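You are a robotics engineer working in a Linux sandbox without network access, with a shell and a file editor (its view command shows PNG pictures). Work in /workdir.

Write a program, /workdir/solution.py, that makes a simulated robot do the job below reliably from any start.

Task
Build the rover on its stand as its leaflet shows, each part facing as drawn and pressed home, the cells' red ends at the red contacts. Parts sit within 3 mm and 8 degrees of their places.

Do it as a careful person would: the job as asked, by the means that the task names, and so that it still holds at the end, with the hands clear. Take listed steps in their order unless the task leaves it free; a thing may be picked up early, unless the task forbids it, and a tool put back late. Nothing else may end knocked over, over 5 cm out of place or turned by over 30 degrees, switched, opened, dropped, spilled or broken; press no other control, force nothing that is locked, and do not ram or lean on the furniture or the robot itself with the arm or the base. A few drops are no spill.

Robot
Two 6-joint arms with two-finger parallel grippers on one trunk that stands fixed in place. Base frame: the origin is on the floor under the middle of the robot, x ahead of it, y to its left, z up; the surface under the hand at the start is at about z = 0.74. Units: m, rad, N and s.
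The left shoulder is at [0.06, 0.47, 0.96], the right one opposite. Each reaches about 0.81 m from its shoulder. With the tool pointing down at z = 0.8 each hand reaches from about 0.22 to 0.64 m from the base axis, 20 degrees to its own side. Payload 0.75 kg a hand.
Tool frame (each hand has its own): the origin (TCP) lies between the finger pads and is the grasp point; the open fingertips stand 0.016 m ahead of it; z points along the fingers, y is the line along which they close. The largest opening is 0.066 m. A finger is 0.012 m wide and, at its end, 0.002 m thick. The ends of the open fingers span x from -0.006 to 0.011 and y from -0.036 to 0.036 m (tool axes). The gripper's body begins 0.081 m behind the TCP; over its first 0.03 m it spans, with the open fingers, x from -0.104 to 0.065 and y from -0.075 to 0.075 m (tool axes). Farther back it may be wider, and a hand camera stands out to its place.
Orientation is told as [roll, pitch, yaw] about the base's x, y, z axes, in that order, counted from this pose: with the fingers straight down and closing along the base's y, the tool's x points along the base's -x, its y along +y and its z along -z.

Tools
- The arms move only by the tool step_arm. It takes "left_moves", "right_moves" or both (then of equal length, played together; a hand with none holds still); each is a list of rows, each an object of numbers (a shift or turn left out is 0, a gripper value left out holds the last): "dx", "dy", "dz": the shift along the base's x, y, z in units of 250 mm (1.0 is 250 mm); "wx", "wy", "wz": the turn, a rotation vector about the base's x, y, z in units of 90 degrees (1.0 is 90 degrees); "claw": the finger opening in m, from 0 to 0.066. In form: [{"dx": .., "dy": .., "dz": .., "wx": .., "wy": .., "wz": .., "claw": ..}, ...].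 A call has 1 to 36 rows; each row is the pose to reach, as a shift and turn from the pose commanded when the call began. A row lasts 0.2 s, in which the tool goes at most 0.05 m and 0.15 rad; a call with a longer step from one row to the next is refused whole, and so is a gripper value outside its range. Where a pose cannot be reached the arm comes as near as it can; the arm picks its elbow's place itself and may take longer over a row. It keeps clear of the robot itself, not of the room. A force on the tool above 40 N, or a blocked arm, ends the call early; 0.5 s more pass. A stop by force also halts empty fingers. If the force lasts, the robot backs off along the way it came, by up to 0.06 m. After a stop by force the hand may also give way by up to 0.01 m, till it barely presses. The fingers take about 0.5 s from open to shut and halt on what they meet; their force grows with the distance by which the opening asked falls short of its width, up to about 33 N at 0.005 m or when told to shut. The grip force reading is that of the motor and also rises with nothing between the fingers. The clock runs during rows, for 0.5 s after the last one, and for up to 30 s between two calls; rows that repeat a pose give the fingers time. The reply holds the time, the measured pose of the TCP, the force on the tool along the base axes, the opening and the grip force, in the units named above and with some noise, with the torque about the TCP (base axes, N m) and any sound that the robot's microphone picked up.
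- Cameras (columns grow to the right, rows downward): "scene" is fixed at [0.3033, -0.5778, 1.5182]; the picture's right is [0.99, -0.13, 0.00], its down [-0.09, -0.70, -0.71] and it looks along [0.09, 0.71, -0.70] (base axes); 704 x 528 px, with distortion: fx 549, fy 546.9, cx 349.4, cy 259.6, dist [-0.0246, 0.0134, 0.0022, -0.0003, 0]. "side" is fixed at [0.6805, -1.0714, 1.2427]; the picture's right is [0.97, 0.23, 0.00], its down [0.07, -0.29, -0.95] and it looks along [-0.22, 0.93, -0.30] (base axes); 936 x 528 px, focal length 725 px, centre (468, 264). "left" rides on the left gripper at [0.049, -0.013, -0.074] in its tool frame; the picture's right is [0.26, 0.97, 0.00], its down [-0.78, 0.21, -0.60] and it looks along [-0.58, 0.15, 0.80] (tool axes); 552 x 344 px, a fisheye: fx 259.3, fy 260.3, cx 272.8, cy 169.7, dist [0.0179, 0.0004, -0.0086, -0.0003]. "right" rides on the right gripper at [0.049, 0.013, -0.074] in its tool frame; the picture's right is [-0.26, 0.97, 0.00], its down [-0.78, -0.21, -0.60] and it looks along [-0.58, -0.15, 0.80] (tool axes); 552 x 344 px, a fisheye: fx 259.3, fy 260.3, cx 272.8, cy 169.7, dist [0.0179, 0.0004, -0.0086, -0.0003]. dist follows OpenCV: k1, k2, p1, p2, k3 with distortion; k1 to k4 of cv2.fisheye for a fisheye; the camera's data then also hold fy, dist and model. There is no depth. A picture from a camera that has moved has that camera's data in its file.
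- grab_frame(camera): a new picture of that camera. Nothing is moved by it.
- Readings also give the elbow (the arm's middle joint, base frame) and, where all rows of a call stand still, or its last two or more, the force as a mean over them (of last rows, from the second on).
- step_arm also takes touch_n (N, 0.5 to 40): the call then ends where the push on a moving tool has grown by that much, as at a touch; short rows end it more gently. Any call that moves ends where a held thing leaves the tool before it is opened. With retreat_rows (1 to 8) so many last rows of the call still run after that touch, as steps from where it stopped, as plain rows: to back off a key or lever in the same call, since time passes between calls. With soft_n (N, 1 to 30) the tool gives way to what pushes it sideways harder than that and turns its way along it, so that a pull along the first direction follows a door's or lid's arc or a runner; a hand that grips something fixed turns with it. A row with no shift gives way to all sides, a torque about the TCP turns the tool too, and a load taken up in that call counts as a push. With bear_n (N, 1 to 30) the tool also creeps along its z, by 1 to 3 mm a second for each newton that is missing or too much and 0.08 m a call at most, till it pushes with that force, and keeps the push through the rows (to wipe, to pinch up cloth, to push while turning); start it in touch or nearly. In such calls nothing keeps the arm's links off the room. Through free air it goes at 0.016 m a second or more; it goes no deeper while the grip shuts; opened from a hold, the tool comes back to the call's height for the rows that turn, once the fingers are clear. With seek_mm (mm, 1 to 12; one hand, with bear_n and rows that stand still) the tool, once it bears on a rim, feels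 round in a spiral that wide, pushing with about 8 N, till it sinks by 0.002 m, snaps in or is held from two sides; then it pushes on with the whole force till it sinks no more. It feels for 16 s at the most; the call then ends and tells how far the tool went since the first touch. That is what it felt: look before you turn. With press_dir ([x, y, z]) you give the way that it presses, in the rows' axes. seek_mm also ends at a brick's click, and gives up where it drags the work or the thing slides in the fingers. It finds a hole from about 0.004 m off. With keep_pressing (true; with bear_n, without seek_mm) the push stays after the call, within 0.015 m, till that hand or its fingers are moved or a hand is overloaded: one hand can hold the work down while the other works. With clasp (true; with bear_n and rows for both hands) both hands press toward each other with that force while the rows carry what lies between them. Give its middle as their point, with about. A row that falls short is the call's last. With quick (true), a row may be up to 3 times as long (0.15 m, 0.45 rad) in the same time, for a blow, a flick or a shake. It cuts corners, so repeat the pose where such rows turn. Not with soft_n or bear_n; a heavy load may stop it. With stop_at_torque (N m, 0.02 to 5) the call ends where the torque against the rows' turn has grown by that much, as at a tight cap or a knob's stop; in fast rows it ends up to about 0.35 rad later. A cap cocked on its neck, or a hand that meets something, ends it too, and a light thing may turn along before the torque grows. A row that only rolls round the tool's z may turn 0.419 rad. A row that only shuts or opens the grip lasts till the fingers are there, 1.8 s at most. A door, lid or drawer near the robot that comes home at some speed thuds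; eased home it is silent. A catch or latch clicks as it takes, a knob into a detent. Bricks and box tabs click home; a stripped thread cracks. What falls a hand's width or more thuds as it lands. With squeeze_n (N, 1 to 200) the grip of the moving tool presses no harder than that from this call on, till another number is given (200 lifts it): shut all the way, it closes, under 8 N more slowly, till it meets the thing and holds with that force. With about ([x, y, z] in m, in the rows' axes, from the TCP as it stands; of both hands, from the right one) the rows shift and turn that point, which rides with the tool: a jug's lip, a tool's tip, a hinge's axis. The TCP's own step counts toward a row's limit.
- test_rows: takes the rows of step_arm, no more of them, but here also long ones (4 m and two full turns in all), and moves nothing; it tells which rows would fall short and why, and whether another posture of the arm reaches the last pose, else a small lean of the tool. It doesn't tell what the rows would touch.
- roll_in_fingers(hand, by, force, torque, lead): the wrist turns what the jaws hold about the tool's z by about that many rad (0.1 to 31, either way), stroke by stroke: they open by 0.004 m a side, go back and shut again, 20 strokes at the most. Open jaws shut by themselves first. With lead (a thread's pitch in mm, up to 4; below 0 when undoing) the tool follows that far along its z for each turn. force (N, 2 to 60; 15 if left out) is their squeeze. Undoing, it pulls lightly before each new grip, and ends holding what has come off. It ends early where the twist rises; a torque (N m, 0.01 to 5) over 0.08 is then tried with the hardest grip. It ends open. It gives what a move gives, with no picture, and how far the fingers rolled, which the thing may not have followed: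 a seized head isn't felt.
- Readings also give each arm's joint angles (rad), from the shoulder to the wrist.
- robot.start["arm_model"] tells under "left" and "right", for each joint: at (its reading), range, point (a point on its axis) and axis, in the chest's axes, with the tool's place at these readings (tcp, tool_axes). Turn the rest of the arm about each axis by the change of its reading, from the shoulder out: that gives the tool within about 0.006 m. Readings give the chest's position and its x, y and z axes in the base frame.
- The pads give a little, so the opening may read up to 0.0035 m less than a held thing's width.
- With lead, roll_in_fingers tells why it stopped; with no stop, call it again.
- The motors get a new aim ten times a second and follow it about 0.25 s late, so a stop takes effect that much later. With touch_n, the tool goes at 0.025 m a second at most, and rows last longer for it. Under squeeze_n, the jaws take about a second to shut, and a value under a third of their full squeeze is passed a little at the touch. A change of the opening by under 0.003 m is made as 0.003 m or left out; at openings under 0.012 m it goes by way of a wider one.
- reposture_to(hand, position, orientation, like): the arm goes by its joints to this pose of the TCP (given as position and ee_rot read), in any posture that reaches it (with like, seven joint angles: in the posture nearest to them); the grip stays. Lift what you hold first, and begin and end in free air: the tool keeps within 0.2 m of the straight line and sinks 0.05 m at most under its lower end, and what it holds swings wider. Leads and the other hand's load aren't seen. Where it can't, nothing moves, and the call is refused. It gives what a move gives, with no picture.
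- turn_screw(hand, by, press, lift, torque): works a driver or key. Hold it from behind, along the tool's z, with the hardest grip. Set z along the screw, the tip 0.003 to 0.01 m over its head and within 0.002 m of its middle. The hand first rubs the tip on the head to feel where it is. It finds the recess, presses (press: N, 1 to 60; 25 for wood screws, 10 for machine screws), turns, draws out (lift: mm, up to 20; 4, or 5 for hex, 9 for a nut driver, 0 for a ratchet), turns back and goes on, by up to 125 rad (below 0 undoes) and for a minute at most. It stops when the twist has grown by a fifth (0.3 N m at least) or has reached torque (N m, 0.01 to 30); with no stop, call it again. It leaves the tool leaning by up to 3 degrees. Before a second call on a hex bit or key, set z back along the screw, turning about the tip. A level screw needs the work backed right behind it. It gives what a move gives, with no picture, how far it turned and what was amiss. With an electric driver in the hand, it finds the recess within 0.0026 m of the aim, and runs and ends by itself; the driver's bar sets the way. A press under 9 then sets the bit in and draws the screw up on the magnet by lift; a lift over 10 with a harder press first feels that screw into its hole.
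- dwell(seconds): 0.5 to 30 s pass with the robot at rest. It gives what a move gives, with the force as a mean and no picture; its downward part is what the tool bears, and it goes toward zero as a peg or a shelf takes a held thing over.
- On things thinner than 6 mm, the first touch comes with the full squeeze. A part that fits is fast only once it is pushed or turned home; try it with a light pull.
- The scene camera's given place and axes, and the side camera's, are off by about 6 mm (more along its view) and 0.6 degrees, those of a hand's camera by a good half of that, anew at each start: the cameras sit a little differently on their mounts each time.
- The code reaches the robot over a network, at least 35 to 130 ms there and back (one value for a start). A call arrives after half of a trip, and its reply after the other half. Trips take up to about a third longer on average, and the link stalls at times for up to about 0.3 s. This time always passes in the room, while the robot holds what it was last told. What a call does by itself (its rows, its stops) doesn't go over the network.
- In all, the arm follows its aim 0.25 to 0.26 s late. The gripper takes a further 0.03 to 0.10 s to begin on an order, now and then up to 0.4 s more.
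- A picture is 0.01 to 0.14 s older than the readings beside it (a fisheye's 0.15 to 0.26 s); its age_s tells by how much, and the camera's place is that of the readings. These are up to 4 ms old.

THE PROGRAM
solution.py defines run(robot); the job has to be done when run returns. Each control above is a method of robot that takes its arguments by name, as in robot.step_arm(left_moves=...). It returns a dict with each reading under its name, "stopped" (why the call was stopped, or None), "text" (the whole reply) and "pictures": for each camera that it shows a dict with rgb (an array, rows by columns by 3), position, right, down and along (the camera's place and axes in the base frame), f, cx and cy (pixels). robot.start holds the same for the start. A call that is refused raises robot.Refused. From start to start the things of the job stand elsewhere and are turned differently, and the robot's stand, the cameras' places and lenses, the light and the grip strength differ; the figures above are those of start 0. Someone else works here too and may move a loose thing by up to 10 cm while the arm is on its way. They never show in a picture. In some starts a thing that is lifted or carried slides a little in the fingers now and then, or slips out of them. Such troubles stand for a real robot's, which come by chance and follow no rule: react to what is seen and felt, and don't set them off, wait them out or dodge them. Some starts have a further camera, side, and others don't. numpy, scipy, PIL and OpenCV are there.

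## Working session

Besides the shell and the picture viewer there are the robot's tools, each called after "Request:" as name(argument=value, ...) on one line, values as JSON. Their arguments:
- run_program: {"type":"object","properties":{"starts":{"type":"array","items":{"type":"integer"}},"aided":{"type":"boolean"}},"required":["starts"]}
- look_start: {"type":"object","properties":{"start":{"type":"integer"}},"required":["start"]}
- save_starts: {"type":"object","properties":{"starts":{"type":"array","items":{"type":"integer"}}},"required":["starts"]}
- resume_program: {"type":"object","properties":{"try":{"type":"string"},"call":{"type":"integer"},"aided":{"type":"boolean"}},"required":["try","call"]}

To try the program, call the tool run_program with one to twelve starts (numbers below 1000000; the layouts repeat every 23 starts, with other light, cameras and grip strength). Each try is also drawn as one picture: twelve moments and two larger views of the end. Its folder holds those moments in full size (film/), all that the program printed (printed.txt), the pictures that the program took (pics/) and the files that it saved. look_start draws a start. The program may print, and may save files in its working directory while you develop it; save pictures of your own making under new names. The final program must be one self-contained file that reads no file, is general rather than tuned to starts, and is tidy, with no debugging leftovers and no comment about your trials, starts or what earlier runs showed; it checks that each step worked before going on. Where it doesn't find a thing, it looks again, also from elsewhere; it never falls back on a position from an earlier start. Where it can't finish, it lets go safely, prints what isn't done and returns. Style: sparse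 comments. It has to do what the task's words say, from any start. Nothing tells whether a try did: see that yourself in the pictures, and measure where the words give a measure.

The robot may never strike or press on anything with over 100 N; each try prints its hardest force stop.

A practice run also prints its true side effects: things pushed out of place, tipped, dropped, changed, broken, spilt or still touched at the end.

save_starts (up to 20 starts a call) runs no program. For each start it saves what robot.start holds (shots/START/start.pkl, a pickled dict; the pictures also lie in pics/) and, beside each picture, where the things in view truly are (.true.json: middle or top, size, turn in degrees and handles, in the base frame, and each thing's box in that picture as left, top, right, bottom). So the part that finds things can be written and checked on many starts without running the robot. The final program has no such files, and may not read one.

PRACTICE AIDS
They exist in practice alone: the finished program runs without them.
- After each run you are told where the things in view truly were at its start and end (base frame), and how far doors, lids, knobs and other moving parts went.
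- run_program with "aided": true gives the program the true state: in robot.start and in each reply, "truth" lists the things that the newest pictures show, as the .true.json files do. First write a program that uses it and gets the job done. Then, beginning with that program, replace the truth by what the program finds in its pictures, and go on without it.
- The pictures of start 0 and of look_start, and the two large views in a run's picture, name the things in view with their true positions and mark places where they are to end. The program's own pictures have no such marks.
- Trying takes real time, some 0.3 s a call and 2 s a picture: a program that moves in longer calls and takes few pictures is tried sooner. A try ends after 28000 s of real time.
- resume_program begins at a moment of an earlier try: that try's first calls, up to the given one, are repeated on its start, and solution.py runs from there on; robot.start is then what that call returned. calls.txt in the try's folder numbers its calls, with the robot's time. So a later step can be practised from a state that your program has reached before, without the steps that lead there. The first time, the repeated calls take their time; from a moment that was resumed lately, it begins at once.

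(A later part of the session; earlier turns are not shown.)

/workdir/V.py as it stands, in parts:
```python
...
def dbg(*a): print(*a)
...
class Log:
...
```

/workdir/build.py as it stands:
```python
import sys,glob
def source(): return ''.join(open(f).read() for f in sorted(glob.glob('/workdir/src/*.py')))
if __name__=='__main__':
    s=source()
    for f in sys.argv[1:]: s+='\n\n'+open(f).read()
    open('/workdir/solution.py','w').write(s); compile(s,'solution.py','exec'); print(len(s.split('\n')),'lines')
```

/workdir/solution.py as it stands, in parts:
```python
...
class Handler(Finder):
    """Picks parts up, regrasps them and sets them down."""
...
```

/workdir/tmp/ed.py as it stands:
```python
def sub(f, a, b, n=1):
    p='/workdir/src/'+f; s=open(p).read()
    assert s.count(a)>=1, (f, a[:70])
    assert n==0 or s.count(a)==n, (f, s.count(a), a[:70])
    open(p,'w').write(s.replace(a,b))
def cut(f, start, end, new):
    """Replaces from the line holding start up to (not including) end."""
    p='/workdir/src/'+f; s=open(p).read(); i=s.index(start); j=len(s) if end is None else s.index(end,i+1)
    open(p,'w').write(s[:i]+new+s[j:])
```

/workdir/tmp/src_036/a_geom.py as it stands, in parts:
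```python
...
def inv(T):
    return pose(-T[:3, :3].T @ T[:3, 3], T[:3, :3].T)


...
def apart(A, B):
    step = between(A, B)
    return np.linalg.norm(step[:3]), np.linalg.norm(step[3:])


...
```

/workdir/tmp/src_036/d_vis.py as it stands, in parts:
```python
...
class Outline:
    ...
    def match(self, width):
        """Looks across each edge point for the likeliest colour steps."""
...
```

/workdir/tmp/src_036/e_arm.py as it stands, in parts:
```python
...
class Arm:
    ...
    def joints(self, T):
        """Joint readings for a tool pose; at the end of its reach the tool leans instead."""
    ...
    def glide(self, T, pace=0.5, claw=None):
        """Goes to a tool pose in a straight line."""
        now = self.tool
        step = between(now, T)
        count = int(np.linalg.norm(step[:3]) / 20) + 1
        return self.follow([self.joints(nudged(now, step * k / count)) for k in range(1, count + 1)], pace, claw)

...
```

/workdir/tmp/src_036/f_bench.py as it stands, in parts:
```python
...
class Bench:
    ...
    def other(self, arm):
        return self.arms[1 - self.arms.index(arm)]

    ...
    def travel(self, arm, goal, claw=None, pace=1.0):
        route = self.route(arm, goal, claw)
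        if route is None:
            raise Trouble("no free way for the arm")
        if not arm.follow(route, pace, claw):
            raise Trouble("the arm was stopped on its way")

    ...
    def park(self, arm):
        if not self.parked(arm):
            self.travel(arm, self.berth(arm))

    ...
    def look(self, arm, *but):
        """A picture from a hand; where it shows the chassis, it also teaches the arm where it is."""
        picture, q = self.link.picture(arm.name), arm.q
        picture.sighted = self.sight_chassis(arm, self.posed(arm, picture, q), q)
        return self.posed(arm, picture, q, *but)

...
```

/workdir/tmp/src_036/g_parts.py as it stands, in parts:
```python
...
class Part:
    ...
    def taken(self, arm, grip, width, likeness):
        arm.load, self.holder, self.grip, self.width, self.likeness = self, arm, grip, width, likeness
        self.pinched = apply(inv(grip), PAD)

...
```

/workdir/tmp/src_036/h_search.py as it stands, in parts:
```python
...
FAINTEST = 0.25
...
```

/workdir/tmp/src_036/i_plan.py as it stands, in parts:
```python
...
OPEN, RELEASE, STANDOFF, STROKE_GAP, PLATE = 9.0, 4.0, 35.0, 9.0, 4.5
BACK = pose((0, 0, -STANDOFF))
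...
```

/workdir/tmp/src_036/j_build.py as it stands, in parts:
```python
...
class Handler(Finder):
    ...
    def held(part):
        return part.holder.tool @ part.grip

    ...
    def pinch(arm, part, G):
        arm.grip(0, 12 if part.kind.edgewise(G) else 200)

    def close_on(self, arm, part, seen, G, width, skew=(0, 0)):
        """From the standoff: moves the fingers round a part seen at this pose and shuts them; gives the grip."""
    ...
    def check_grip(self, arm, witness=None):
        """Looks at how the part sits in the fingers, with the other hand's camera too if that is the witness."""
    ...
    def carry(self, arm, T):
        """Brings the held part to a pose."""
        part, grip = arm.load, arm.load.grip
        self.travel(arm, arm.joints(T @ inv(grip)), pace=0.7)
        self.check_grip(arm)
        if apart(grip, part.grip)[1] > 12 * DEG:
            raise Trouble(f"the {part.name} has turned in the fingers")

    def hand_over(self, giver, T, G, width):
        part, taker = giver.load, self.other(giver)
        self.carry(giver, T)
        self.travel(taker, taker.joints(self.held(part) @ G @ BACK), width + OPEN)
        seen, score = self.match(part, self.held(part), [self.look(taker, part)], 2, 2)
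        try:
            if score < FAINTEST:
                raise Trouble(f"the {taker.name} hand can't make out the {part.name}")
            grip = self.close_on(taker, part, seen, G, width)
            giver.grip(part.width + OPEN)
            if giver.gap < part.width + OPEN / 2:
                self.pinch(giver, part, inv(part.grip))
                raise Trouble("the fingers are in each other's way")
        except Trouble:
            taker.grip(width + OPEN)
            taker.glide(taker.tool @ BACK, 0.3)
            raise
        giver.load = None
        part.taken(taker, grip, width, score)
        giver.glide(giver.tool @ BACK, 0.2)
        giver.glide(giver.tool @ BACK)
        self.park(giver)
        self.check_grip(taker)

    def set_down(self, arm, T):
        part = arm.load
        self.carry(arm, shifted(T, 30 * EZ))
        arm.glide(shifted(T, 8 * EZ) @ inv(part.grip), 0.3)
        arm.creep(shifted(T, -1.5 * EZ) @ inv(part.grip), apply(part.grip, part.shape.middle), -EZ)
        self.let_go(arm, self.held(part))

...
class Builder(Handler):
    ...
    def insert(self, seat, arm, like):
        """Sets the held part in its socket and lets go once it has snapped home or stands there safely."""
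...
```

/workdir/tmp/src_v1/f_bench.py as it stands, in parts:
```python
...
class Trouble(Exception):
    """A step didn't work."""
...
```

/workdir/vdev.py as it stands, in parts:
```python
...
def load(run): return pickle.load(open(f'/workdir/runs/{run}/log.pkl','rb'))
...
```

```bash
cd /workdir/tmp; ls ho.pkl ../ho.pkl 2>/dev/null; python - <<'E'
import pickle, numpy as np, os, collections
rows=pickle.load(open('ho.pkl' if os.path.exists('ho.pkl') else '../ho.pkl','rb'))
d=collections.defaultdict(list)
for r in rows: d[(r[1],r[2])].append(r[3:])
np.set_printoptions(precision=1,suppress=True,linewidth=200)
for k in sorted(d):
    A=np.array(d[k]); print(k,len(A),'gap-w',A[:,2].min().round(1),A[:,2].max().round(1),'dgiver',A[:,3].min().round(1),A[:,3].max().round(1),'moved',A[:,4].max().round(1),'drag',A[:,5].max().round(1),A[:,6].max().round(1))
E
cat ../src/h_search.py | sed -n 1,60p; grep -n "def park" -A22 ../src/f_bench.py; grep -n "def travel" -A16 ../src/f_bench.py; grep -n "OPEN\b.*=\|BACK.*=\|STANDOFF.*=" ../src/*.py | head
```

```text
ho.pkl
('bumper', 12.0) 45 gap-w -1.2 0.7 dgiver -0.3 0.0 moved 3.0 drag 1.5 0.7
('computer', 29.4) 1 gap-w -0.5 -0.5 dgiver 0.0 0.0 moved 0.7 drag 0.2 0.2
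('fuse', 5.0) 4 gap-w -1.0 -0.7 dgiver 0.0 0.0 moved 2.4 drag 0.7 0.3
('fuse', 19.0) 55 gap-w -1.4 -0.8 dgiver 0.0 0.4 moved 2.2 drag 2.2 3.3
('lamp', 14.0) 1 gap-w 2.3 2.3 dgiver 0.0 0.0 moved 0.5 drag 2.3 22.0
('mast', 14.0) 40 gap-w -1.3 -0.7 dgiver -0.4 0.1 moved 2.5 drag 2.5 0.9
('mast', 34.0) 4 gap-w -1.2 -0.9 dgiver 0.0 0.0 moved 1.1 drag 1.7 0.5
('motor board', 8.6) 21 gap-w -0.6 -0.3 dgiver -0.2 0.0 moved 2.3 drag 3.2 0.6
('motor board', 24.0) 2 gap-w -1.2 -1.1 dgiver 0.0 0.0 moved 1.0 drag 0.5 0.2
('motor board', 38.6) 7 gap-w 0.0 0.3 dgiver 0.0 0.0 moved 1.3 drag 1.0 0.4
('motor board', 40.0) 22 gap-w -1.3 -1.1 dgiver 0.0 0.0 moved 2.4 drag 1.6 1.1
('range sensor', 14.8) 12 gap-w -1.1 -0.7 dgiver 0.0 0.0 moved 1.8 drag 0.8 1.3
('range sensor', 45.0) 42 gap-w -1.4 -0.9 dgiver -0.2 0.0 moved 2.6 drag 1.1 0.9
('wheel', 55.4) 55 gap-w -2.4 -0.4 dgiver -0.2 0.0 moved 2.6 drag 2.1 0.7


# ---------------------------------------------------------------- finding parts

LOOKOUTS = [(-90, 110), (-90, 300), (150, 320), (170, 120), (-90, -130), (-70, -340), (190, -340), (190, -130)]
FAINTEST = 0.25
ABOUT_FACE = pose(R=rot(np.pi * EZ))


class Missing(Trouble):
    """A part isn't where it was thought to be."""

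    def __init__(self, part, why):
        super().__init__(f"the {part.name} {why}")
        self.part = part


def next_door(points):
    return points[..., 1] < MAT[0, 1] - 10


def visibility(picture, points):
    pixels, reach = picture.project(points), length(points - picture.T[:3, 3])
    return np.mean(picture.inside(pixels) & (sample(picture.backdrop[0], pixels) > reach - 12))


def facing(part, T, pictures):
    """How much pictures speak for the mast's lens being where pose T has it rather than on the head's other side."""
    total = 0.0
    for picture in pictures if part.name == "mast" else ():
        eye, spots = picture.T[:3, 3], apply(T, RANDOM.uniform((-18, -14, 77), (18, 14, 99), (600, 3)))
        pixels = picture.project(spots)
        light, shown = picture.tones(sample(picture.smooth, pixels))[:, 0], picture.inside(pixels)
        hits = [cast([(part.shape, A)] + picture.bodies, eye, unit(spots - eye)) for A in (T, T @ ABOUT_FACE)]
        colours = [np.where(shown & (colour >= 0), np.take(COLOUR_NAMES, colour), "") for _, colour, _, _ in hits]
        head = light[(colours[0] == "grey") & (colours[1] == "grey")]
        for k, sign in enumerate((1, -1)):
            lens = light[(colours[k] == "black") & (hits[k][3] == 0) & np.isin(colours[1 - k], ("grey", "mat"))]
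            if len(lens) > 5 and len(head) > 30 and np.median(head) > -0.8:
                total += sign * min(len(lens) / 30, 1) * np.clip((np.median(head) - np.median(lens)) / 0.35 - 1, -1, 1)
    return total


class Chart:
    """Gathers the hints of several pictures on a grid between two corners of the bench."""

    def __init__(self, pictures, easel, corners):
        z, x, y = np.meshgrid((5, 15, 30, 66, 92), *(np.arange(low, high, 4.0) for low, high in zip(*corners)), indexing="ij")
        self.pictures, self.points, self.size, self.rays = pictures, np.c_[x.ravel(), y.ravel(), z.ravel()], z.shape, []
        index = np.flatnonzero((np.abs(self.points[:, :2]) < (125, 60)).all(1) | (self.points[:, 2] < 50))
        index = index[clearance(easel, self.points[index, None] * (1, 1, 0), np.zeros(1), 5) > 4]
        self.weight = np.full(len(self.points), 0.4)
        for picture in pictures:
            pixels, reach = picture.project(self.points[index]), length(self.points[index] - picture.T[:3, 3])
            scale = picture.focal[0] / reach
            shown = picture.inside(pixels) & (sample(picture.backdrop[0], pixels) > reach - 15) & (scale > 0.45)
            self.rays.append((index[shown], pixels[shown], np.minimum(scale[shown], 1)))
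            self.weight[index[shown]] += self.rays[-1][2]

    def spots(self, kind, taken):
153:    def parked(self, arm):
154-        return np.abs(arm.q - self.berth(arm))[:3].max() < 0.15
155-
156:    def park(self, arm):
157-        if not self.parked(arm):
158-            self.travel(arm, self.berth(arm))
159-
160-    # ------------------------------------------------------------ seeing
161-
162-    def viewpoints(self, arm, marks, distance, elevation=60, unlike=(), but=(), avoid=None):
163-        """Joint readings from which the hand's camera has some spots in view, with their costs, best first."""
164-        marks, directions = np.atleast_2d(marks).astype(float), sphere_points(260)
165-        target, directions = marks.mean(0), directions[directions[:, 2] > 0.25]
166-        bodies = self.bodies(*but) + self.hands(arm, *but)
167-        hidden = np.mean([cast(bodies, mark, directions)[0] < distance for mark in marks], 0)
168-        cost = 2 * np.abs(np.arcsin(directions[:, 2]) - elevation * DEG) + 6 * hidden
169-        for eye in unlike:
170-            cost += 4 * (directions @ unit(eye - target)) ** 6
171-        sight = swing((-0.36, -0.1 * arm.side, 1), EZ)
172-        R = np.array([swing(EZ, -d) for d in directions])[:, None] @ about(2, np.arange(16) * np.pi / 8) @ sight
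173-        found = []
174-        for stretch in (1, 1.25, 1.6):
175-            Ts = poses((target + directions * distance * stretch)[:, None] - R @ arm.mount[:3, 3], R)
176-            q, strain = arm.strain(Ts)
177-            total = cost[:, None] + strain + 5 * (stretch - 1) + 0.5 * np.abs(q - arm.q).max(-1)
178-            found.append(np.c_[total.ravel(), q.reshape(-1, 6)])
139:    def travel(self, arm, goal, claw=None, pace=1.0):
140-        route = self.route(arm, goal, claw)
141-        if route is None:
142-            raise Trouble("no free way for the arm")
143-        if not arm.follow(route, pace, claw):
144-            raise Trouble("the arm was stopped on its way")
145-
146-    @staticmethod
147-    def berth(arm):
148-        """Where an arm waits: off to its side, or with a load, over the mat."""
149-        if arm.load:
150-            return arm.joints(pose((-90, -310 * arm.side, 170), TOOL_DOWN))
151-        return np.r_[arm.home[:3], 0, arm.home[4], np.clip(arm.q[5], -1.5, 1.5)]
152-
153-    def parked(self, arm):
154-        return np.abs(arm.q - self.berth(arm))[:3].max() < 0.15
155-
../src/i_plan.py:7:OPEN, RELEASE, STANDOFF, STROKE_GAP, PLATE = 9.0, 4.0, 35.0, 9.0, 4.5
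../src/i_plan.py:8:BACK = pose((0, 0, -STANDOFF))
../src/i_plan.py:137:            cost[ok] += 0.2 * hardship(arm, Ts[ok] @ pose(share * BACK[:3, 3]), widths[ok] + opening, 0, obstacles, leeway=leeway)
../src/j_build.py:9:STEPS, SETBACKS, NEAR, FAR, STICKS = 26, 12, 648, 675, ("mast", "bumper")
```

```bash
cd /workdir; grep -n "shunned" src/*.py; grep -n "def hardship" -A16 src/i_plan.py; grep -n "def meetings" -A42 src/i_plan.py; cat tmp/dd.sh
```

```text
src/e_arm.py:125:        self.grey, self.load, self.shunned = None, None, []
src/i_plan.py:23:    for T in arm.shunned:
src/j_build.py:83:            arm.shunned.append(T)
src/j_build.py:91:            arm.shunned.append(T)
src/j_build.py:201:            arm.shunned = []
src/j_build.py:406:            arm.shunned.append(arm.tool)
src/j_build.py:473:        arm.shunned.append(self.place(seat, like) @ inv(part.grip))
src/j_build.py:485:        arm.shunned.append(arm.tool)
11:def hardship(arm, Ts, widths, opening, obstacles, also=(), slack=0.0, leeway=0.0):
12-    """How awkward and how tight each tool pose is; inf where it, or it shifted in these ways, can't be taken.
13-
14-    The hand may seem to overlap things by slack for nothing, and by leeway more at a price."""
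15-    shape = Ts.shape[:-2]
16-    Ts, widths = Ts.reshape(-1, 4, 4), np.broadcast_to(widths, shape).ravel()
17-    index = np.flatnonzero(Ts[:, 2, 3] - 110 * Ts[:, 2, 2] > 25)
18-    cost, q = np.full(len(Ts), np.inf), np.zeros((len(Ts), 6))
19-    q[index], cost[index] = arm.strain(Ts[index])
20-    for shift in also:
21-        index = np.flatnonzero(np.isfinite(cost))
22-        cost[index] += 0.2 * arm.strain(poses(Ts[index, :3, 3] + shift, Ts[index, :3, :3]))[1]
23-    for T in arm.shunned:
24-        cost += 3 * np.exp(-(length(Ts[:, :3, 3] - T[:3, 3]) / 25) ** 2 - 2 * ((Ts[:, :3, :3] - T[:3, :3]) ** 2).sum((1, 2)))
25-    room = np.full(len(Ts), 5.0)
26-    for extra in (None, *{opening, 0}):
27-        index = np.flatnonzero(np.isfinite(cost) & (room > -leeway))
181:    def meetings(self, arm, G, width):
182-        """Poses of the part in the air at which the other arm can take it, with that arm's grasp; best first."""
183-        taker, obstacles, found = self.bench.other(arm), self.bench.obstacles(self.part), []
184-        costs, index, Gs = self.takers(arm, G, width)
185-        middle = (arm.chain.shoulder + taker.chain.shoulder) / 2 * (1, 1, 0)
186-        spots = middle + RANDOM.uniform((230, -200, 70), (480, 200, 240), (6000, 3))
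187-        Ts = poses(spots, Rotation.random(len(spots), random_state=RANDOM).as_matrix())
188-        risk, Ts = Ts[:, 2, 3] / 150 + overhang(Ts[:, :3, 3]).clip(0) / 12, Ts @ pose(-apply(G, PAD))
189-        own = arm.strain(Ts @ G)[1] + risk
190-        Ts, own = Ts[np.isfinite(own)], own[np.isfinite(own)]
191-        for k in np.sort(np.unique(self.grasps.family[index], return_index=True)[1])[:6]:
192-            wide = self.grasps.widths[index[k]]
193-            cost = costs[k] + own + taker.strain(Ts @ Gs[k])[1] + taker.strain(Ts @ Gs[k] @ BACK)[1]
194-            some = np.argsort(cost)[:min(60, np.isfinite(cost).sum())]
195-            for hand, grasp, gap in ((arm, G, width), (taker, Gs[k], wide)):
196-                centres, radii = hand_at(Ts[some] @ grasp, gap + OPEN, hand.side)
197-                cost[some] += tightness(clearance(obstacles, centres, radii + 25) / 10)
198-                cost[some] += hardship(hand, Ts[some] @ grasp @ BACK, gap, OPEN, obstacles)
199-            found += [(cost[j], Ts[j], Gs[k], wide) for j in some if np.isfinite(cost[j])]
200-        return sorted(found, key=lambda way: way[0])
201-
202-    def lay_downs(self, arm, G, width, flat=True):
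203-        """Costs of leaving the part on a free spot of the mat, on its safe side or on any, and these poses."""
204-        kind, things, heights = self.kind, self.things(), np.outer((4, 40), EZ)
205-        spots = RANDOM.uniform((-175, -375, 0), (250, 375, 0), (6000, 3))
206-        spots = spots[clearance(things, spots[:, None] + heights, np.ones(2), 40) > np.median(kind.shape.half) + 6]
207-        spots = np.resize(spots, (6000, 3))
208-        R = np.resize(kind.lying[:3, :3] if flat else kind.rests, (len(spots), 3, 3))
209-        R = about(2, RANDOM.uniform(0, 2 * np.pi, len(R))) @ R @ RANDOM.choice(kind.symmetries, len(R))[:, :3, :3]
210-        if not flat:
211-            R[1::3] = Rotation.random(len(R[1::3]), random_state=RANDOM).as_matrix()
212-        Ts = kind.laid(R, spots)
213-        lifts = RANDOM.choice((0, 2.5), len(Ts))
214-        cost = lifts / 2 + self.reaching(arm, poses(Ts[:, :3, 3] + np.outer(lifts, EZ), Ts[:, :3, :3]) @ G, width, OPEN)
215-        cost += np.maximum(np.abs(spots[:, :2] - (20, 0)) - (140, 290), 0).sum(1) / 30
216-        cost += (np.maximum(self.bench.remoteness(spots) - 570, 0) / 28) ** 2
217-        cost += (not flat) * ((Ts[:, 2, :3] @ kind.centre + Ts[:, 2, 3]) / 3 + 3 * kind.unrest(Ts))
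218-        cost, Ts = cost[np.isfinite(cost)][:1500], Ts[np.isfinite(cost)][:1500]
219-        if not len(Ts):
220-            return cost, Ts
221-        shadows = (kind.skin @ Ts[:, :3, :3].transpose(0, 2, 1) + Ts[:, None, :3, 3]) * (1, 1, 0)
222-        room = np.min([clearance(things, shadows + height, np.ones(len(kind.skin)), 20) for height in heights], 0)
223-        on_mat = (shadows[..., 0] > -188).all(1) & (np.abs(shadows[..., 1]) < 388).all(1)
#!/bin/bash
# dd.sh RUN PIC : dry run into tmp/d_RUN.txt
cd /workdir; OMP_NUM_THREADS=1 timeout 560 python -u tmp/dry.py $1 $2 2>&1 | grep -v "  eyes" | cut -c1-160 > tmp/d_$1.txt
```

```bash
cd /workdir/tmp; cat > ho2.py <<'E'
import sys; sys.path.insert(0,'/workdir')
from V import *
n=0
for run in sorted(os.path.basename(r) for pat in sys.argv[1:] for r in glob.glob('/workdir/runs/'+pat+'*')):
    if not os.path.exists(f'/workdir/runs/{run}/log.pkl'): continue
    lines=open(f'/workdir/runs/{run}/dbg.txt').read().splitlines(); L=Log(run); held=False
    for l in lines:
        if ' pick ' in l: held=False
        if ' next ' in l or ' aside ' in l: held=True
        m=re.match(r'\s*\d+ c(\d+) p(\d+) closed ([a-z ]+) \[(.*)\] gap ([\d.]+) of ([\d.]+)',l)
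        if m and held:
            c=int(m[1]); n+=1
            for d in (0,1,2):
                k,r=L.calls[c+d]
                if r is not None and (r['stopped'] or 'out of reach' in r['text']): print(run,l[:60],d,r['stopped'],r['text'][:200])
print(n)
E
OMP_NUM_THREADS=1 timeout 400 python ho2.py 03 028 029
```

```text
228
```

```bash
cd /workdir/tmp; python - <<'E'
from ed import *
cut('j_build.py','    def hand_over(self, giver, T, G, width):','    def set_down(self, arm, T):','''    def yield_to(self, giver, taker):
        """Takes the giver's fingers off a part that both hands hold; they shut on it again if the hands cling together."""
        part, tools = giver.load, (giver.tool, taker.tool)
        giver.grip(part.width + OPEN)
        if giver.gap > part.width + OPEN / 2:
            if giver.glide(giver.tool @ BACK, 0.2) and apart(tools[1], taker.tool)[0] < 8:
                giver.load = None
                return
            giver.glide(tools[0], 0.2)
        self.pinch(giver, part, inv(part.grip))
        raise Trouble("the fingers are in each other's way")

    def hand_over(self, giver, T, G, width):
        part, taker = giver.load, self.other(giver)
        self.carry(giver, T)
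        self.travel(taker, taker.joints(self.held(part) @ G @ BACK), width + OPEN)
        seen, score = self.match(part, self.held(part), [self.look(taker, part)], 2, 2)
        gap = giver.gap
        try:
            if score < FAINTEST:
                raise Trouble(f"the {taker.name} hand can't make out the {part.name}")
            grip = self.close_on(taker, part, seen, G, width)
            if not 0.97 * width - 1.6 < taker.gap < width + 1.5 or abs(giver.gap - gap) > 1.5:
                raise Trouble(f"the {taker.name} hand has no proper hold of the {part.name}")
            self.yield_to(giver, taker)
        except Trouble:
            taker.shunned.append(taker.tool)
            taker.grip(width + OPEN)
            taker.glide(taker.tool @ BACK, 0.3)
            raise
        part.taken(taker, grip, width, score)
        giver.glide(giver.tool @ BACK)
        self.park(giver)
        self.check_grip(taker)

''')
E
cd ..; sed -n 122,170p src/j_build.py; cat tmp/ed.py; grep -n "def takers" -A22 src/i_plan.py; grep -n "def route" -A40 src/f_bench.py
```

```text
        if apart(grip, part.grip)[1] > 12 * DEG:
            raise Trouble(f"the {part.name} has turned in the fingers")

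    def yield_to(self, giver, taker):
        """Takes the giver's fingers off a part that both hands hold; they shut on it again if the hands cling together."""
        part, tools = giver.load, (giver.tool, taker.tool)
        giver.grip(part.width + OPEN)
        if giver.gap > part.width + OPEN / 2:
            if giver.glide(giver.tool @ BACK, 0.2) and apart(tools[1], taker.tool)[0] < 8:
                giver.load = None
                return
            giver.glide(tools[0], 0.2)
        self.pinch(giver, part, inv(part.grip))
        raise Trouble("the fingers are in each other's way")

    def hand_over(self, giver, T, G, width):
        part, taker = giver.load, self.other(giver)
        self.carry(giver, T)
        self.travel(taker, taker.joints(self.held(part) @ G @ BACK), width + OPEN)
        seen, score = self.match(part, self.held(part), [self.look(taker, part)], 2, 2)
        gap = giver.gap
        try:
            if score < FAINTEST:
                raise Trouble(f"the {taker.name} hand can't make out the {part.name}")
            grip = self.close_on(taker, part, seen, G, width)
            if not 0.97 * width - 1.6 < taker.gap < width + 1.5 or abs(giver.gap - gap) > 1.5:
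                raise Trouble(f"the {taker.name} hand has no proper hold of the {part.name}")
            self.yield_to(giver, taker)
        except Trouble:
            taker.shunned.append(taker.tool)
            taker.grip(width + OPEN)
            taker.glide(taker.tool @ BACK, 0.3)
            raise
        part.taken(taker, grip, width, score)
        giver.glide(giver.tool @ BACK)
        self.park(giver)
        self.check_grip(taker)

    def set_down(self, arm, T):
        part = arm.load
        self.carry(arm, shifted(T, 30 * EZ))
        arm.glide(shifted(T, 8 * EZ) @ inv(part.grip), 0.3)
        arm.creep(shifted(T, -1.5 * EZ) @ inv(part.grip), apply(part.grip, part.shape.middle), -EZ)
        self.let_go(arm, self.held(part))

    def put_aside(self, arm, passing=False):
        """Lays a part down within easy reach; with passing, by way of the other hand where that is better."""
        part = arm.load
        plan, G = Plan(self, part), inv(part.grip)
def sub(f, a, b, n=1):
    p='/workdir/src/'+f; s=open(p).read()
    assert s.count(a)>=1, (f, a[:70])
    assert n==0 or s.count(a)==n, (f, s.count(a), a[:70])
    open(p,'w').write(s.replace(a,b))
def cut(f, start, end, new):
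    """Replaces from the line holding start up to (not including) end."""
    p='/workdir/src/'+f; s=open(p).read(); i=s.index(start); j=len(s) if end is None else s.index(end,i+1)
    open(p,'w').write(s[:i]+new+s[j:])
97:    def takers(self, arm, G, width):
98-        """Grasps with which the other arm could take the part over: costs, indices and poses in the part's frame."""
99-        taker, grasps, symmetries = self.bench.other(arm), self.grasps, self.kind.symmetries
100-        index = grasps.best(self.worth(taker), 600 // len(symmetries))
101-        index = np.union1d(index, np.argsort(self.worth(taker))[:600 // len(symmetries)])
102-        Gs, index = (symmetries @ grasps.Ts[index, None]).reshape(-1, 4, 4), index.repeat(len(symmetries))
103-        facing = Gs[:, :3, 2] @ G[:3, 2]
104-        cost = HANDOVER + self.worth(taker)[index] + 1.5 * (1 + facing) ** 2
105-        keep = np.flatnonzero(np.isfinite(cost) & (facing < 0.3) & ~self.kind.edgewise(Gs))
106-        keep = keep[np.argsort(cost[keep])[:450]]
107-        mine, sizes = hand_at(np.array([G, G]), np.array([width - 2, width + RELEASE]), arm.side)
108-        theirs = hand_at(Gs[keep], grasps.widths[index[keep]] + OPEN / 2, taker.side)
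109-        room = sphere_gap(*theirs, mine.reshape(-1, 3), np.tile(sizes, 2) + 2)
110-        # Jaws that close the same way must not reach in between each other.
111-        shut = sphere_gap(*hand_at(Gs[keep], np.array(0.0), taker.side), *hand_at(G, np.array(0.0), arm.side))
112-        nested = (np.abs(Gs[keep, :3, 1] @ G[:3, 1]) > 0.6) & (shut < 3)
113-        cost = cost[keep] + tightness(~nested * room / 3)
114-        order = np.argsort(cost)[:np.isfinite(cost).sum()]
115-        return cost[order], index[keep[order]], Gs[keep[order]]
116-
117-    def lying_value(self):
118-        return RELAY + min((self.worth(arm) + self.grasps.laying).min() for arm in self.values)
119-
104:    def route(self, arm, goal, gap=None):
105-        """Joint waypoints that keep clear of everything, or None."""
106-        begin = arm.q
107-        ends = [self.room(arm, q[None], gap)[0] for q in (begin, goal)]
108-        lifts = [np.array([0, -a, b, 0, 0, 0]) for a, b in ((0, 0), (0.12, 0.04), (0.25, 0.15), (0.45, 0.4))]
109-        routes = [[begin, begin + a, goal + b, goal] for a in lifts for b in lifts]
110-        rises = [q + np.clip(arm.turns(q, np.r_[40 * EZ, 0, 0, 0], PAD), -0.3, 0.3) for q in (begin, goal)]
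111-        routes += [[begin, rises[0], rises[0] + a, end + b, end, goal]
112-                   for a in lifts[:3] for b in lifts[:3] for end in (goal, rises[1])]
113-        routes.sort(key=lambda r: np.abs(np.diff(r, axis=0)).sum())
114-        for _ in range(120):
115-            a, b = (lifts[RANDOM.integers(4)] + RANDOM.normal(size=6) * (0.1, 0.05, 0.15, 0.1, 0.15, 0) for _ in "ab")
116-            middle = (begin + goal) / 2
117-            middle[:3] += RANDOM.random() * (arm.home[:3] - middle[:3]) + lifts[RANDOM.integers(4)][:3]
118-            routes.append([begin, begin + a * RANDOM.random(), middle, goal + b * RANDOM.random(), goal])
119-        best, fallback = -self.margin, None
120-        for route in routes:
121-            inner = np.array(route[1:-1])
122-            if (inner[:, [2, 4]] < (min(0.5, begin[2], goal[2]), min(0.2, begin[4]))).any() or not within_range(inner):
123-                continue
124-            q = np.vstack([np.linspace(a, b, int((np.abs(b - a) * (40, 40, 30, 15, 15, 8)).max()) + 2)
125-                           for a, b in zip(route, route[1:])])
126-            tips = arm.chain.forward(q + arm.calibration.offsets)[:, :3, 3]
127-            way = np.r_[0, np.cumsum(length(np.diff(tips, axis=0)))]
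128-            room = self.room(arm, q, gap)
129-            short = (room - np.minimum(self.margin, np.minimum(ends[0] + 0.2 * way, ends[1] + 0.2 * (way[-1] - way)) - 2)).min()
130-            if arm.load:
131-                risk = overhang(tips)
132-                short = min(short, -0.03 * (risk.max() - max(risk[0], risk[-1], 0) - 15))
133-            if short >= 0:
134-                return route[1:]
135-            if short > best and room.min() >= min(6, min(ends) - 1):
136-                best, fallback = short, route[1:]
137-        return fallback
138-
139-    def travel(self, arm, goal, claw=None, pace=1.0):
140-        route = self.route(arm, goal, claw)
141-        if route is None:
142-            raise Trouble("no free way for the arm")
143-        if not arm.follow(route, pace, claw):
144-            raise Trouble("the arm was stopped on its way")
```

```bash
cd /workdir/tmp; python - <<'E'
from ed import *
sub('j_build.py','''            taker.shunned.append(taker.tool)
''','')
E
cd ..; cat t_dev.py | head -90; cat tmp/s.sh
```

```text
import pickle, time, re, traceback, os, resource
np.set_printoptions(precision=1, suppress=True, linewidth=250)
DEV = dict(b=None, lines=[], pics=[], matches=[], calls=[], shots=[], truth={}, failed=[])
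def ang(step): return np.array(step) * [1, 1, 1, 57.3, 57.3, 57.3]
def extra(r):
    return " | ".join(l for l in r["text"].split("\n") if not re.match(r"(t|left_[a-z_ ]+|right_[a-z_ ]+|chest [a-z]+|.* joints allow a turn.*|stops so far):", l))[:300]
def dbg(*a):
    b = DEV["b"]
    if a[0] == "after": a += ("rss", resource.getrusage(0).ru_maxrss // 1000)
    line = "%4.0f c%d p%d " % (b.link.reply["t"], len(DEV["calls"]), len(DEV["pics"]) - 1) + " ".join(str(x) for x in a)
    open("dbg.txt", "a").write(line + "\n")
def dbg_match(part, T, found, pictures, outlines, score):
    ims = []
    for picture, outline in zip(pictures, outlines):
        X = apply(found, part.shape.middle); c = picture.project(X)[0]; r = 1.25 * part.shape.radius * picture.focal[0] / length(X - picture.T[:3, 3]) + 12; k = 260 / (2 * r)
        M = np.array([[k, 0, 130 - k * c[0]], [0, k, 130 - k * c[1]]]); im = cv2.warpAffine((255 * (picture.rgb / 255.) ** .65).astype(np.uint8), M, (260, 260), flags=cv2.INTER_CUBIC)
        for uv, a in list(zip(outline.pixels @ M[:, :2].T + M[:, 2], outline.weights)): cv2.circle(im, tuple((uv * 16).astype(int)), 10, (0, 255, 0) if a > .4 else (255, 0, 255), -1, cv2.LINE_AA, 4)
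        text = "p%d %s %.2f w%.2f" % (len(DEV["pics"]) - 1, part.name, score, outline.weights.mean() if len(outline.weights) else 0)
        cv2.putText(im, text, (3, 14), 0, .42, (0, 0, 0), 3); cv2.putText(im, text, (3, 14), 0, .42, (255, 255, 0), 1); ims.append(im)
    os.makedirs("m", exist_ok=True); cv2.imwrite("m/%03d_%03d.jpg" % (len(DEV["pics"]) - 1, len(DEV["matches"])), np.hstack(ims)[..., ::-1])
    DEV["matches"].append(dict(pic=len(DEV["pics"]) - 1, name=part.name, prior=T, found=found, score=score, cam=[p.T for p in pictures], grey=[p.grey for p in pictures], w=[o.weights.mean() if len(o.weights) else 0 for o in outlines]))
def dbg_after(b, arm, part, seat, like):
    pictures = [p for p in (b.look(hand, part) for hand in b.arms) if p.sighted]
    if pictures:
        seen, score = b.match(part, part.T, pictures, 2, 3); goal = b.place(seat, pose())
        dbg("after", part.name, bool(part.seat), len(pictures), "%.2f" % score, apply(seen, part.kind.tip) - apply(goal, part.kind.tip), "%.1f" % (part.kind.gap(seen, goal)[1] / DEG), "w", np.array(DEV["matches"][-1]["w"]) * 10)
class TimeUp(Exception): pass
_fill = Builder.fill
def _go_on(self, seat):
    try: _fill(self, seat)
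    except Trouble as trouble:
        dbg("GAVE UP", seat.name, trouble); DEV["failed"].append(seat.name); self.stand_back()
        spare = [p for p in self.parts if p.name == seat.name and not p.seat]
        part = min(spare, key=lambda p: -1 if p.holder else np.inf if p.T is None else length(p.middle - seat.T[:3, 3])); part.seat = seat
        if part.holder: part.holder.grip(66); part.holder.load = part.holder = None; part.T = None
        if part.T is None: part.T = pose((0, 0, -500))
        if seat.name == "computer": raise
Builder.fill = _go_on
def dbg_step(arm, left, aside, turn, way):
    b = DEV["b"]
    open("steps.txt", "a").write("%4.0f c%d %s left %.1f aside %s turn %s push %.1f F %s lag %s\n" % (b.link.reply["t"], len(DEV["calls"]), arm.name, left, aside, turn * 57.3, arm.push(way), arm.force, arm.lag * 1e3))
def dbg_sight(arm, b, T, outline, doubt):
    open("sight.txt", "a").write("%4.0f p%d %s doubt %.1f jolted 0 step %s n %.0f w %.2f\n" % (b.link.reply["t"], len(DEV["pics"]) - 1, arm.name, doubt, ang(between(b.rover, T)), outline.weights.sum(), outline.weights.mean() if len(outline.weights) else 0))
def dbg_jolt(b, fit, rival, surprise, step):
    if surprise > 12 and rival[2][0].weights.sum() > 80: dbg("  jolt? %.0f n %.0f %.0f" % (surprise, fit[2][0].weights.sum(), rival[2][0].weights.sum()), ang(step))
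class Spy:
    def __init__(s, robot): s.r, s.start, s.Refused = robot, robot.start, robot.Refused
    def step_arm(s, **k):
        r = s.r.step_arm(**k); DEV["calls"].append((k, {a: v for a, v in r.items() if a not in ("pictures", "truth")})); DEV["shots"].append([a.aim for a in DEV["b"].arms])
        if r["t"] > 3600: raise TimeUp()
        if r["stopped"] or re.search("heard|reach|crack|clear|short", extra(r)): dbg("  ~", r["stopped"], extra(r))
        return r
    def grab_frame(s, camera):
        r = s.r.grab_frame(camera=camera); b = DEV["b"]; DEV["calls"].append((camera, None)); d = r["pictures"][camera]
        DEV["pics"].append(dict(cam=camera, data={k: v for k, v in d.items() if k != "rgb"}, jpg=cv2.imencode(".png", d["rgb"])[1], truth=r.get("truth"), q=[a.q for a in b.arms], gap=[a.gap for a in b.arms], tool=[a.tool for a in b.arms],
                                mount=[a.mount for a in b.arms], scene=b.scene_camera, rover=b.rover, easel=[T for _, T in b.easel], parts=[(p.name, p.T, p.holder and p.holder.name, p.grip, bool(p.seat)) for p in b.parts]))
        return r
_run, _init = run, Bench.__init__
def _spy_init(self, robot, parts):
    DEV["b"] = self; _init(self, robot, parts)
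Bench.__init__ = _spy_init
def run(robot):
    t0 = time.process_time()
    try: _run(Spy(robot))
    except Exception: print(traceback.format_exc()[-900:])
    b = DEV["b"]
    print("t %.0f cpu %.0f pics %d calls %d seated %d" % (b.link.reply["t"], time.process_time() - t0, len(DEV["pics"]), len(DEV["calls"]), sum(isinstance(p.seat, Seat) for p in b.parts)), DEV["failed"], "rss", resource.getrusage(0).ru_maxrss // 1000)
    pickle.dump(dict(aims=DEV["shots"], pics=DEV["pics"], matches=DEV["matches"], calls=DEV["calls"], arms=[dict(mount=a.mount, shoulder=a.chain.shoulder, heading=a.chain.heading, sightings=a.calibration.sightings) for a in b.arms]), open("log.pkl", "wb"))
def dbg_facing(part):
    if part.name == "mast": dbg("  facing %.1f" % part.facing)
#!/bin/bash
# condensed log: s.sh RUN [regex]
sed -E 's/np\.float64\(([0-9.]{1,4})[0-9e-]*\)/\1/g; s/ +/ /g' runs/$1/dbg.txt | grep -E "${2:-pick|!!|peck|unsnap|after|GAVE|~|pressed home|unheard|no hold|next .*(hand_over|set_down)}" | cut -c1-${3:-120}
```

```bash
cd /workdir; cat > t_undo.py <<'E'
_yield, _count = Handler.yield_to, [0]
def _forced(self, giver, taker):
    _count[0] += 1
    if _count[0] == 3:
        glide, calls = giver.glide, [0]
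        def fake(T, pace=0.5, claw=None):
            calls[0] += 1
            return glide(T, pace, claw) and calls[0] > 1
        giver.glide = fake
        dbg("!! FORCED undo")
        try: return _yield(self, giver, taker)
        finally: del giver.glide; dbg("!! after undo gap %.1f" % giver.gap)
    if _count[0] == 5: raise Trouble("FORCED no hold")
    return _yield(self, giver, taker)
Handler.yield_to = _forced
E
python build.py t_dev.py t_undo.py; python -c "import ast;ast.parse(open('solution.py').read())"; tail -5 solution.py; time tmp/dd.sh 028_start124 19; tail -8 tmp/d_028_start124.txt
```

```text
3021 lines
        try: return _yield(self, giver, taker)
        finally: del giver.glide; dbg("!! after undo gap %.1f" % giver.gap)
    if _count[0] == 5: raise Trouble("FORCED no hold")
    return _yield(self, giver, taker)
Handler.yield_to = _forced
1070 next wheel left [('finish', inf), ('hand_over', 8.0), ('set_down', 7.4)]
1093 pick wheel right cost 0.6 (0, 0) 55.4 [-0.4 -0.9  0.4] [0. 0. 0.] sunk -1.2 
1109 next wheel right [('finish', 0.4)]
1145 pick wheel left cost 1.2 (0, 0) 55.4 [ 0.  -0.7 -0.7] [0. 0. 0.] sunk 0.4 
1159 next wheel left [('finish', 0.9)]
1189 pick wheel left cost 1.0 (0, 0) 55.4 [ 0.  -0.9 -0.5] [0. 0. 0.] sunk 0.4 
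1205 next wheel left [('finish', 0.4)]
cpu 86.56709337234497 t 1234.600000000001
real	1m28.448s
user	1m25.830s
sys	0m2.042s
```

Request:
run_program(starts=[218,226,227,228])

```text
start 218: the program ran to its end; ended at 1684 s after 991 calls; force stops 0; side effects: none; picture: runs/038_start218/film.png
truly, at the start (base frame, m): rover wheel middle [0.555, 0.289, 0.771], turned 0.0 degrees; rover wheel middle [0.555, 0.243, 0.771], turned 0.0 degrees; rover wheel middle [0.555, 0.197, 0.771], turned 0.0 degrees; rover wheel middle [0.555, 0.151, 0.771], turned 0.0 degrees; rover cell middle [0.347, 0.14, 0.753], turned -90.0 degrees; rover cell middle [0.387, 0.14, 0.753], turned -90.0 degrees; rover computer middle [0.464, 0.189, 0.748], turned 113.0 degrees; rover heat sink middle [0.513, 0.088, 0.748], turned -96.0 degrees; motor board middle [0.45, 0.075, 0.752], turned 76.0 degrees; rover fuse middle [0.592, -0.358, 0.746], turned 80.0 degrees; rover lamp middle [0.628, -0.203, 0.752], turned 160.0 degrees; rover lamp middle [0.405, -0.13, 0.752], turned -153.0 degrees; laser scanner middle [0.354, -0.125, 0.758], turned -71.0 degrees; camera mast middle [0.438, -0.443, 0.749], turned -146.0 degrees; range sensor middle [0.386, -0.192, 0.747], turned -165.0 degrees; rover bumper middle [0.321, -0.326, 0.75], turned 18.0 degrees
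truly, at the end (base frame, m): rover wheel middle [0.418, 0.037, 0.78], turned 0.0 degrees; rover wheel middle [0.522, 0.037, 0.78], turned 0.0 degrees; rover wheel middle [0.418, -0.077, 0.78], turned -180.0 degrees; rover wheel middle [0.522, -0.077, 0.78], turned -180.0 degrees; rover cell middle [0.453, -0.02, 0.805], turned -90.0 degrees; rover cell middle [0.487, -0.02, 0.805], turned -90.0 degrees; rover computer middle [0.47, -0.02, 0.829], turned -90.0 degrees; rover heat sink middle [0.476, -0.02, 0.832], turned -180.0 degrees; motor board middle [0.443, -0.02, 0.833], turned -90.0 degrees; rover fuse middle [0.527, -0.05, 0.806], turned -90.0 degrees; rover lamp middle [0.404, 0.011, 0.808], turned -120.0 degrees; rover lamp middle [0.404, -0.051, 0.808], turned 33.0 degrees; laser scanner middle [0.55, -0.02, 0.823], turned -138.0 degrees; camera mast middle [0.403, -0.02, 0.847], turned -91.0 degrees; range sensor middle [0.375, -0.02, 0.814], turned -90.0 degrees; rover bumper middle [0.358, -0.02, 0.806], turned -90.0 degrees
t 1684 cpu 214 pics 216 calls 991 seated 16 [] rss 440

start 226: the program ran to its end; ended at 1878 s after 1129 calls; force stops 0; side effects: none; picture: runs/038_start226/film.png
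truly, at the start (base frame, m): rover wheel middle [0.555, 0.389, 0.771], turned 0.0 degrees; rover wheel middle [0.555, 0.343, 0.771], turned 0.0 degrees; rover wheel middle [0.555, 0.297, 0.771], turned 0.0 degrees; rover wheel middle [0.555, 0.251, 0.771], turned 0.0 degrees; rover cell middle [0.347, 0.24, 0.753], turned -90.0 degrees; rover cell middle [0.387, 0.24, 0.753], turned -90.0 degrees; rover computer middle [0.399, 0.46, 0.748], turned 90.0 degrees; rover heat sink middle [0.543, 0.191, 0.748], turned 171.0 degrees; motor board middle [0.359, -0.061, 0.752], turned -59.0 degrees; rover fuse middle [0.647, 0.152, 0.743], turned 135.0 degrees; rover lamp middle [0.406, -0.108, 0.752], turned 93.0 degrees; rover lamp middle [0.633, -0.106, 0.752], turned 178.0 degrees; laser scanner middle [0.31, -0.016, 0.758], turned 109.0 degrees; camera mast middle [0.596, 0.062, 0.751], turned 125.0 degrees; range sensor middle [0.548, -0.306, 0.747], turned 38.0 degrees; rover bumper middle [0.68, -0.233, 0.75], turned 28.0 degrees
truly, at the end (base frame, m): rover wheel middle [0.418, 0.137, 0.78], turned 0.0 degrees; rover wheel middle [0.522, 0.137, 0.78], turned 0.0 degrees; rover wheel middle [0.418, 0.022, 0.78], turned 180.0 degrees; rover wheel middle [0.522, 0.023, 0.78], turned 0.0 degrees; rover cell middle [0.453, 0.08, 0.805], turned -90.0 degrees; rover cell middle [0.487, 0.08, 0.805], turned -90.0 degrees; rover computer middle [0.47, 0.08, 0.829], turned -89.0 degrees; rover heat sink middle [0.476, 0.08, 0.832], turned -89.0 degrees; motor board middle [0.443, 0.079, 0.833], turned -89.0 degrees; rover fuse middle [0.527, 0.051, 0.806], turned -90.0 degrees; rover lamp middle [0.404, 0.049, 0.808], turned -23.0 degrees; rover lamp middle [0.404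, 0.111, 0.808], turned -160.0 degrees; laser scanner middle [0.55, 0.08, 0.823], turned 71.0 degrees; camera mast middle [0.403, 0.079, 0.847], turned -89.0 degrees; range sensor middle [0.375, 0.08, 0.814], turned -90.0 degrees; rover bumper middle [0.358, 0.08, 0.806], turned -90.0 degrees
t 1878 cpu 263 pics 242 calls 1129 seated 16 [] rss 614

start 227: the program ran to its end; ended at 1780 s after 1093 calls; force stops 0; side effects: none; picture: runs/038_start227/film.png
truly, at the start (base frame, m): rover wheel middle [0.555, 0.189, 0.771], turned 0.0 degrees; rover wheel middle [0.555, 0.143, 0.771], turned 0.0 degrees; rover wheel middle [0.555, 0.097, 0.771], turned 0.0 degrees; rover wheel middle [0.555, 0.051, 0.771], turned 0.0 degrees; rover cell middle [0.347, 0.04, 0.753], turned -90.0 degrees; rover cell middle [0.387, 0.04, 0.753], turned -90.0 degrees; rover computer middle [0.431, 0.236, 0.748], turned -78.0 degrees; rover heat sink middle [0.508, -0.22, 0.748], turned 137.0 degrees; motor board middle [0.493, 0.013, 0.752], turned 128.0 degrees; rover fuse middle [0.303, -0.213, 0.743], turned -151.0 degrees; rover lamp middle [0.696, -0.404, 0.752], turned 6.0 degrees; rover lamp middle [0.277, -0.255, 0.752], turned 177.0 degrees; laser scanner middle [0.302, -0.043, 0.758], turned -23.0 degrees; camera mast middle [0.402, -0.24, 0.749], turned 33.0 degrees; range sensor middle [0.492, -0.409, 0.749], turned -62.0 degrees; rover bumper middle [0.59, -0.191, 0.75], turned 148.0 degrees
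truly, at the end (base frame, m): rover wheel middle [0.418, -0.063, 0.78], turned 0.0 degrees; rover wheel middle [0.522, -0.063, 0.78], turned 0.0 degrees; rover wheel middle [0.418, -0.177, 0.78], turned -180.0 degrees; rover wheel middle [0.522, -0.177, 0.78], turned 0.0 degrees; rover cell middle [0.453, -0.12, 0.805], turned -90.0 degrees; rover cell middle [0.487, -0.12, 0.806], turned -91.0 degrees; rover computer middle [0.47, -0.12, 0.829], turned -90.0 degrees; rover heat sink middle [0.476, -0.12, 0.832], turned 0.0 degrees; motor board middle [0.443, -0.12, 0.833], turned -89.0 degrees; rover fuse middle [0.527, -0.15, 0.806], turned -91.0 degrees; rover lamp middle [0.404, -0.089, 0.808], turned -76.0 degrees; rover lamp middle [0.404, -0.151, 0.808], turned 20.0 degrees; laser scanner middle [0.55, -0.12, 0.823], turned -72.0 degrees; camera mast middle [0.403, -0.12, 0.847], turned -90.0 degrees; range sensor middle [0.375, -0.12, 0.814], turned -89.0 degrees; rover bumper middle [0.358, -0.12, 0.806], turned 90.0 degrees
t 1780 cpu 214 pics 228 calls 1093 seated 16 [] rss 466

start 228: the program ran to its end; ended at 1586 s after 979 calls; force stops 0; side effects: none; picture: runs/038_start228/film.png
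truly, at the start (base frame, m): rover wheel middle [0.555, 0.289, 0.771], turned 0.0 degrees; rover wheel middle [0.555, 0.243, 0.771], turned 0.0 degrees; rover wheel middle [0.555, 0.197, 0.771], turned 0.0 degrees; rover wheel middle [0.555, 0.151, 0.771], turned 0.0 degrees; rover cell middle [0.347, 0.14, 0.753], turned -90.0 degrees; rover cell middle [0.387, 0.14, 0.753], turned -90.0 degrees; rover computer middle [0.468, 0.277, 0.748], turned 24.0 degrees; rover heat sink middle [0.333, 0.283, 0.748], turned 142.0 degrees; motor board middle [0.47, -0.096, 0.752], turned 119.0 degrees; rover fuse middle [0.473, 0.065, 0.743], turned 55.0 degrees; rover lamp middle [0.499, -0.352, 0.752], turned -153.0 degrees; rover lamp middle [0.283, -0.16, 0.752], turned -155.0 degrees; laser scanner middle [0.527, -0.228, 0.758], turned -164.0 degrees; camera mast middle [0.442, -0.176, 0.751], turned -13.0 degrees; range sensor middle [0.31, -0.377, 0.747], turned 155.0 degrees; rover bumper middle [0.307, -0.073, 0.75], turned -90.0 degrees
truly, at the end (base frame, m): rover wheel middle [0.418, 0.037, 0.78], turned 0.0 degrees; rover wheel middle [0.522, 0.037, 0.78], turned 0.0 degrees; rover wheel middle [0.419, -0.077, 0.78], turned -180.0 degrees; rover wheel middle [0.523, -0.077, 0.78], turned -180.0 degrees; rover cell middle [0.453, -0.02, 0.805], turned -91.0 degrees; rover cell middle [0.487, -0.02, 0.805], turned -90.0 degrees; rover computer middle [0.47, -0.02, 0.829], turned -90.0 degrees; rover heat sink middle [0.476, -0.02, 0.832], turned -180.0 degrees; motor board middle [0.443, -0.02, 0.833], turned -90.0 degrees; rover fuse middle [0.527, -0.049, 0.807], turned -90.0 degrees; rover lamp middle [0.404, 0.011, 0.808], turned 47.0 degrees; rover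 lamp middle [0.404, -0.051, 0.808], turned -76.0 degrees; laser scanner middle [0.55, -0.02, 0.823], turned -60.0 degrees; camera mast middle [0.403, -0.02, 0.847], turned -88.0 degrees; range sensor middle [0.375, -0.02, 0.814], turned -90.0 degrees; rover bumper middle [0.358, -0.02, 0.806], turned -90.0 degrees
t 1586 cpu 204 pics 213 calls 979 seated 16 [] rss 466
```

```bash
cd /workdir; for r in runs/038*; do echo == $r; tmp/s.sh $(basename $r) '!!|GAVE|~ stop|rake|thud|pop|stroke .*height|aside|heard: [^s]|peck .* [12]$|unsnapped|pressed home|no hold|slid|draw' 120; done; grep -B6 -A10 "FORCED undo" runs/038_start218/dbg.txt | cut -c1-170
```

```text
== runs/038_start218
1028 c598 p139 !! FORCED undo
1035 c602 p139 !! after undo gap 8.8
1038 c604 p139 !! the fingers are in each other's way
1210 c702 p157 !! FORCED no hold
== runs/038_start226
 115 c45 p19 rake mast [132.6 -17.7 10.3] [(None, 25.0), ('bumper', 17.1)]
 215 c100 p27 stroke bumper left [ 0. 100. 0.] height -0.6
 244 c112 p30 !! the mast isn't where it was seen
 256 c118 p33 aside bumper left [2.5] [ 25.5 311.7 6. ]
 406 c221 p56 rake fuse [183.3 71.2 2.4] [(None, 25.0), ('bumper', 6.7), ('mast', 13.8)]
 466 c250 p61 stroke bumper left [-25.9 96.6 0. ] height -0.8
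 487 c260 p64 !! the fuse isn't where it was seen
 510 c269 p67 aside bumper left [0.1] [ -0.1 277.4 6. ]
 547 c292 p70 !! the fuse can't be reached
1002 c585 p134 !! FORCED undo
1009 c589 p134 !! after undo gap 38.9
1012 c591 p134 !! the fingers are in each other's way
1213 c717 p160 !! FORCED no hold
== runs/038_start227
 126 c53 p20 !! the fingers can't get round the cell
 151 c74 p23 ~ stopped in row 6 (right hand): the held thing left the tool; the commanded pose is now the measured one s
 152 c75 p24 !! the cell has slipped out
 748 c460 p104 unsnapped computer [ 0.4 0.1 1.5 -0.2 1. 1.1]
 790 c484 p111 pressed home computer True 1.3
1212 c741 p161 !! FORCED undo
1219 c745 p161 !! after undo gap 43.8
1222 c747 p161 !! the fingers are in each other's way
== runs/038_start228
 573 c347 p87 ~ None heard: pop
 576 c350 p89 unsnapped heat sink [-0.1 -0.5 1.7 -0.2 0.1 -0.1]
 617 c373 p96 pressed home heat sink True 1.4
 930 c573 p138 !! FORCED undo
 936 c577 p138 !! after undo gap 8.9
 939 c579 p138 !! the fingers are in each other's way
1102 c675 p156 !! FORCED no hold
 970 c566 p135 pick range sensor right cost 8.3 (0, 0) 10.0 [-0.7  0.   0.7] [0. 0. 3.] sunk 1.0 
 990 c577 p136 closed range sensor [-1.6 -0.4] gap 8.8 of 10.0 33.2
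 992 c579 p137 grip range sensor 0.39 gap 8.8 [-0.2 -0.  -0.   0.6  0.1  0.4] 
 992 c579 p137 next range sensor right [('finish', inf), ('hand_over', 8.0)]
1007 c583 p138 grip range sensor 0.27 gap 8.8 [-0.3 -0.  -0.1 -0.1  0.6 -0.1] 
1028 c598 p139 closed range sensor [-4.3 -0.4] gap 43.8 of 45.0 32.8
1028 c598 p139 !! FORCED undo
1035 c602 p139 !! after undo gap 8.8
1038 c604 p139 !! the fingers are in each other's way
1038 c605 p140 grip range sensor 0.36 gap 8.8 [ 3.9  0.2  0.7  0.1 -2.6 -0.1] 
1038 c605 p140 next range sensor right [('finish', inf), ('hand_over', 7.9)]
1058 c611 p141 grip range sensor 0.32 gap 8.8 [-0.5 -0.5 -0.   0.1 -0.5 -1.6] 
1077 c624 p142 closed range sensor [1.6 1.3] gap 43.8 of 45.0 33.2
1085 c629 p143 grip range sensor 0.76 gap 43.8 [-0.9 -0.1 -0.5  0.8  0.3  0.5] 
1085 c629 p143 next range sensor left [('finish', 0.4)]
1091 c631 p144 grip range sensor 0.63 gap 43.8 [ 0.3  0.  -0.1  0.   0.4 -0.1] 
1101 c634 p144   eyes 212.39629603918485 103.34639190272783
```

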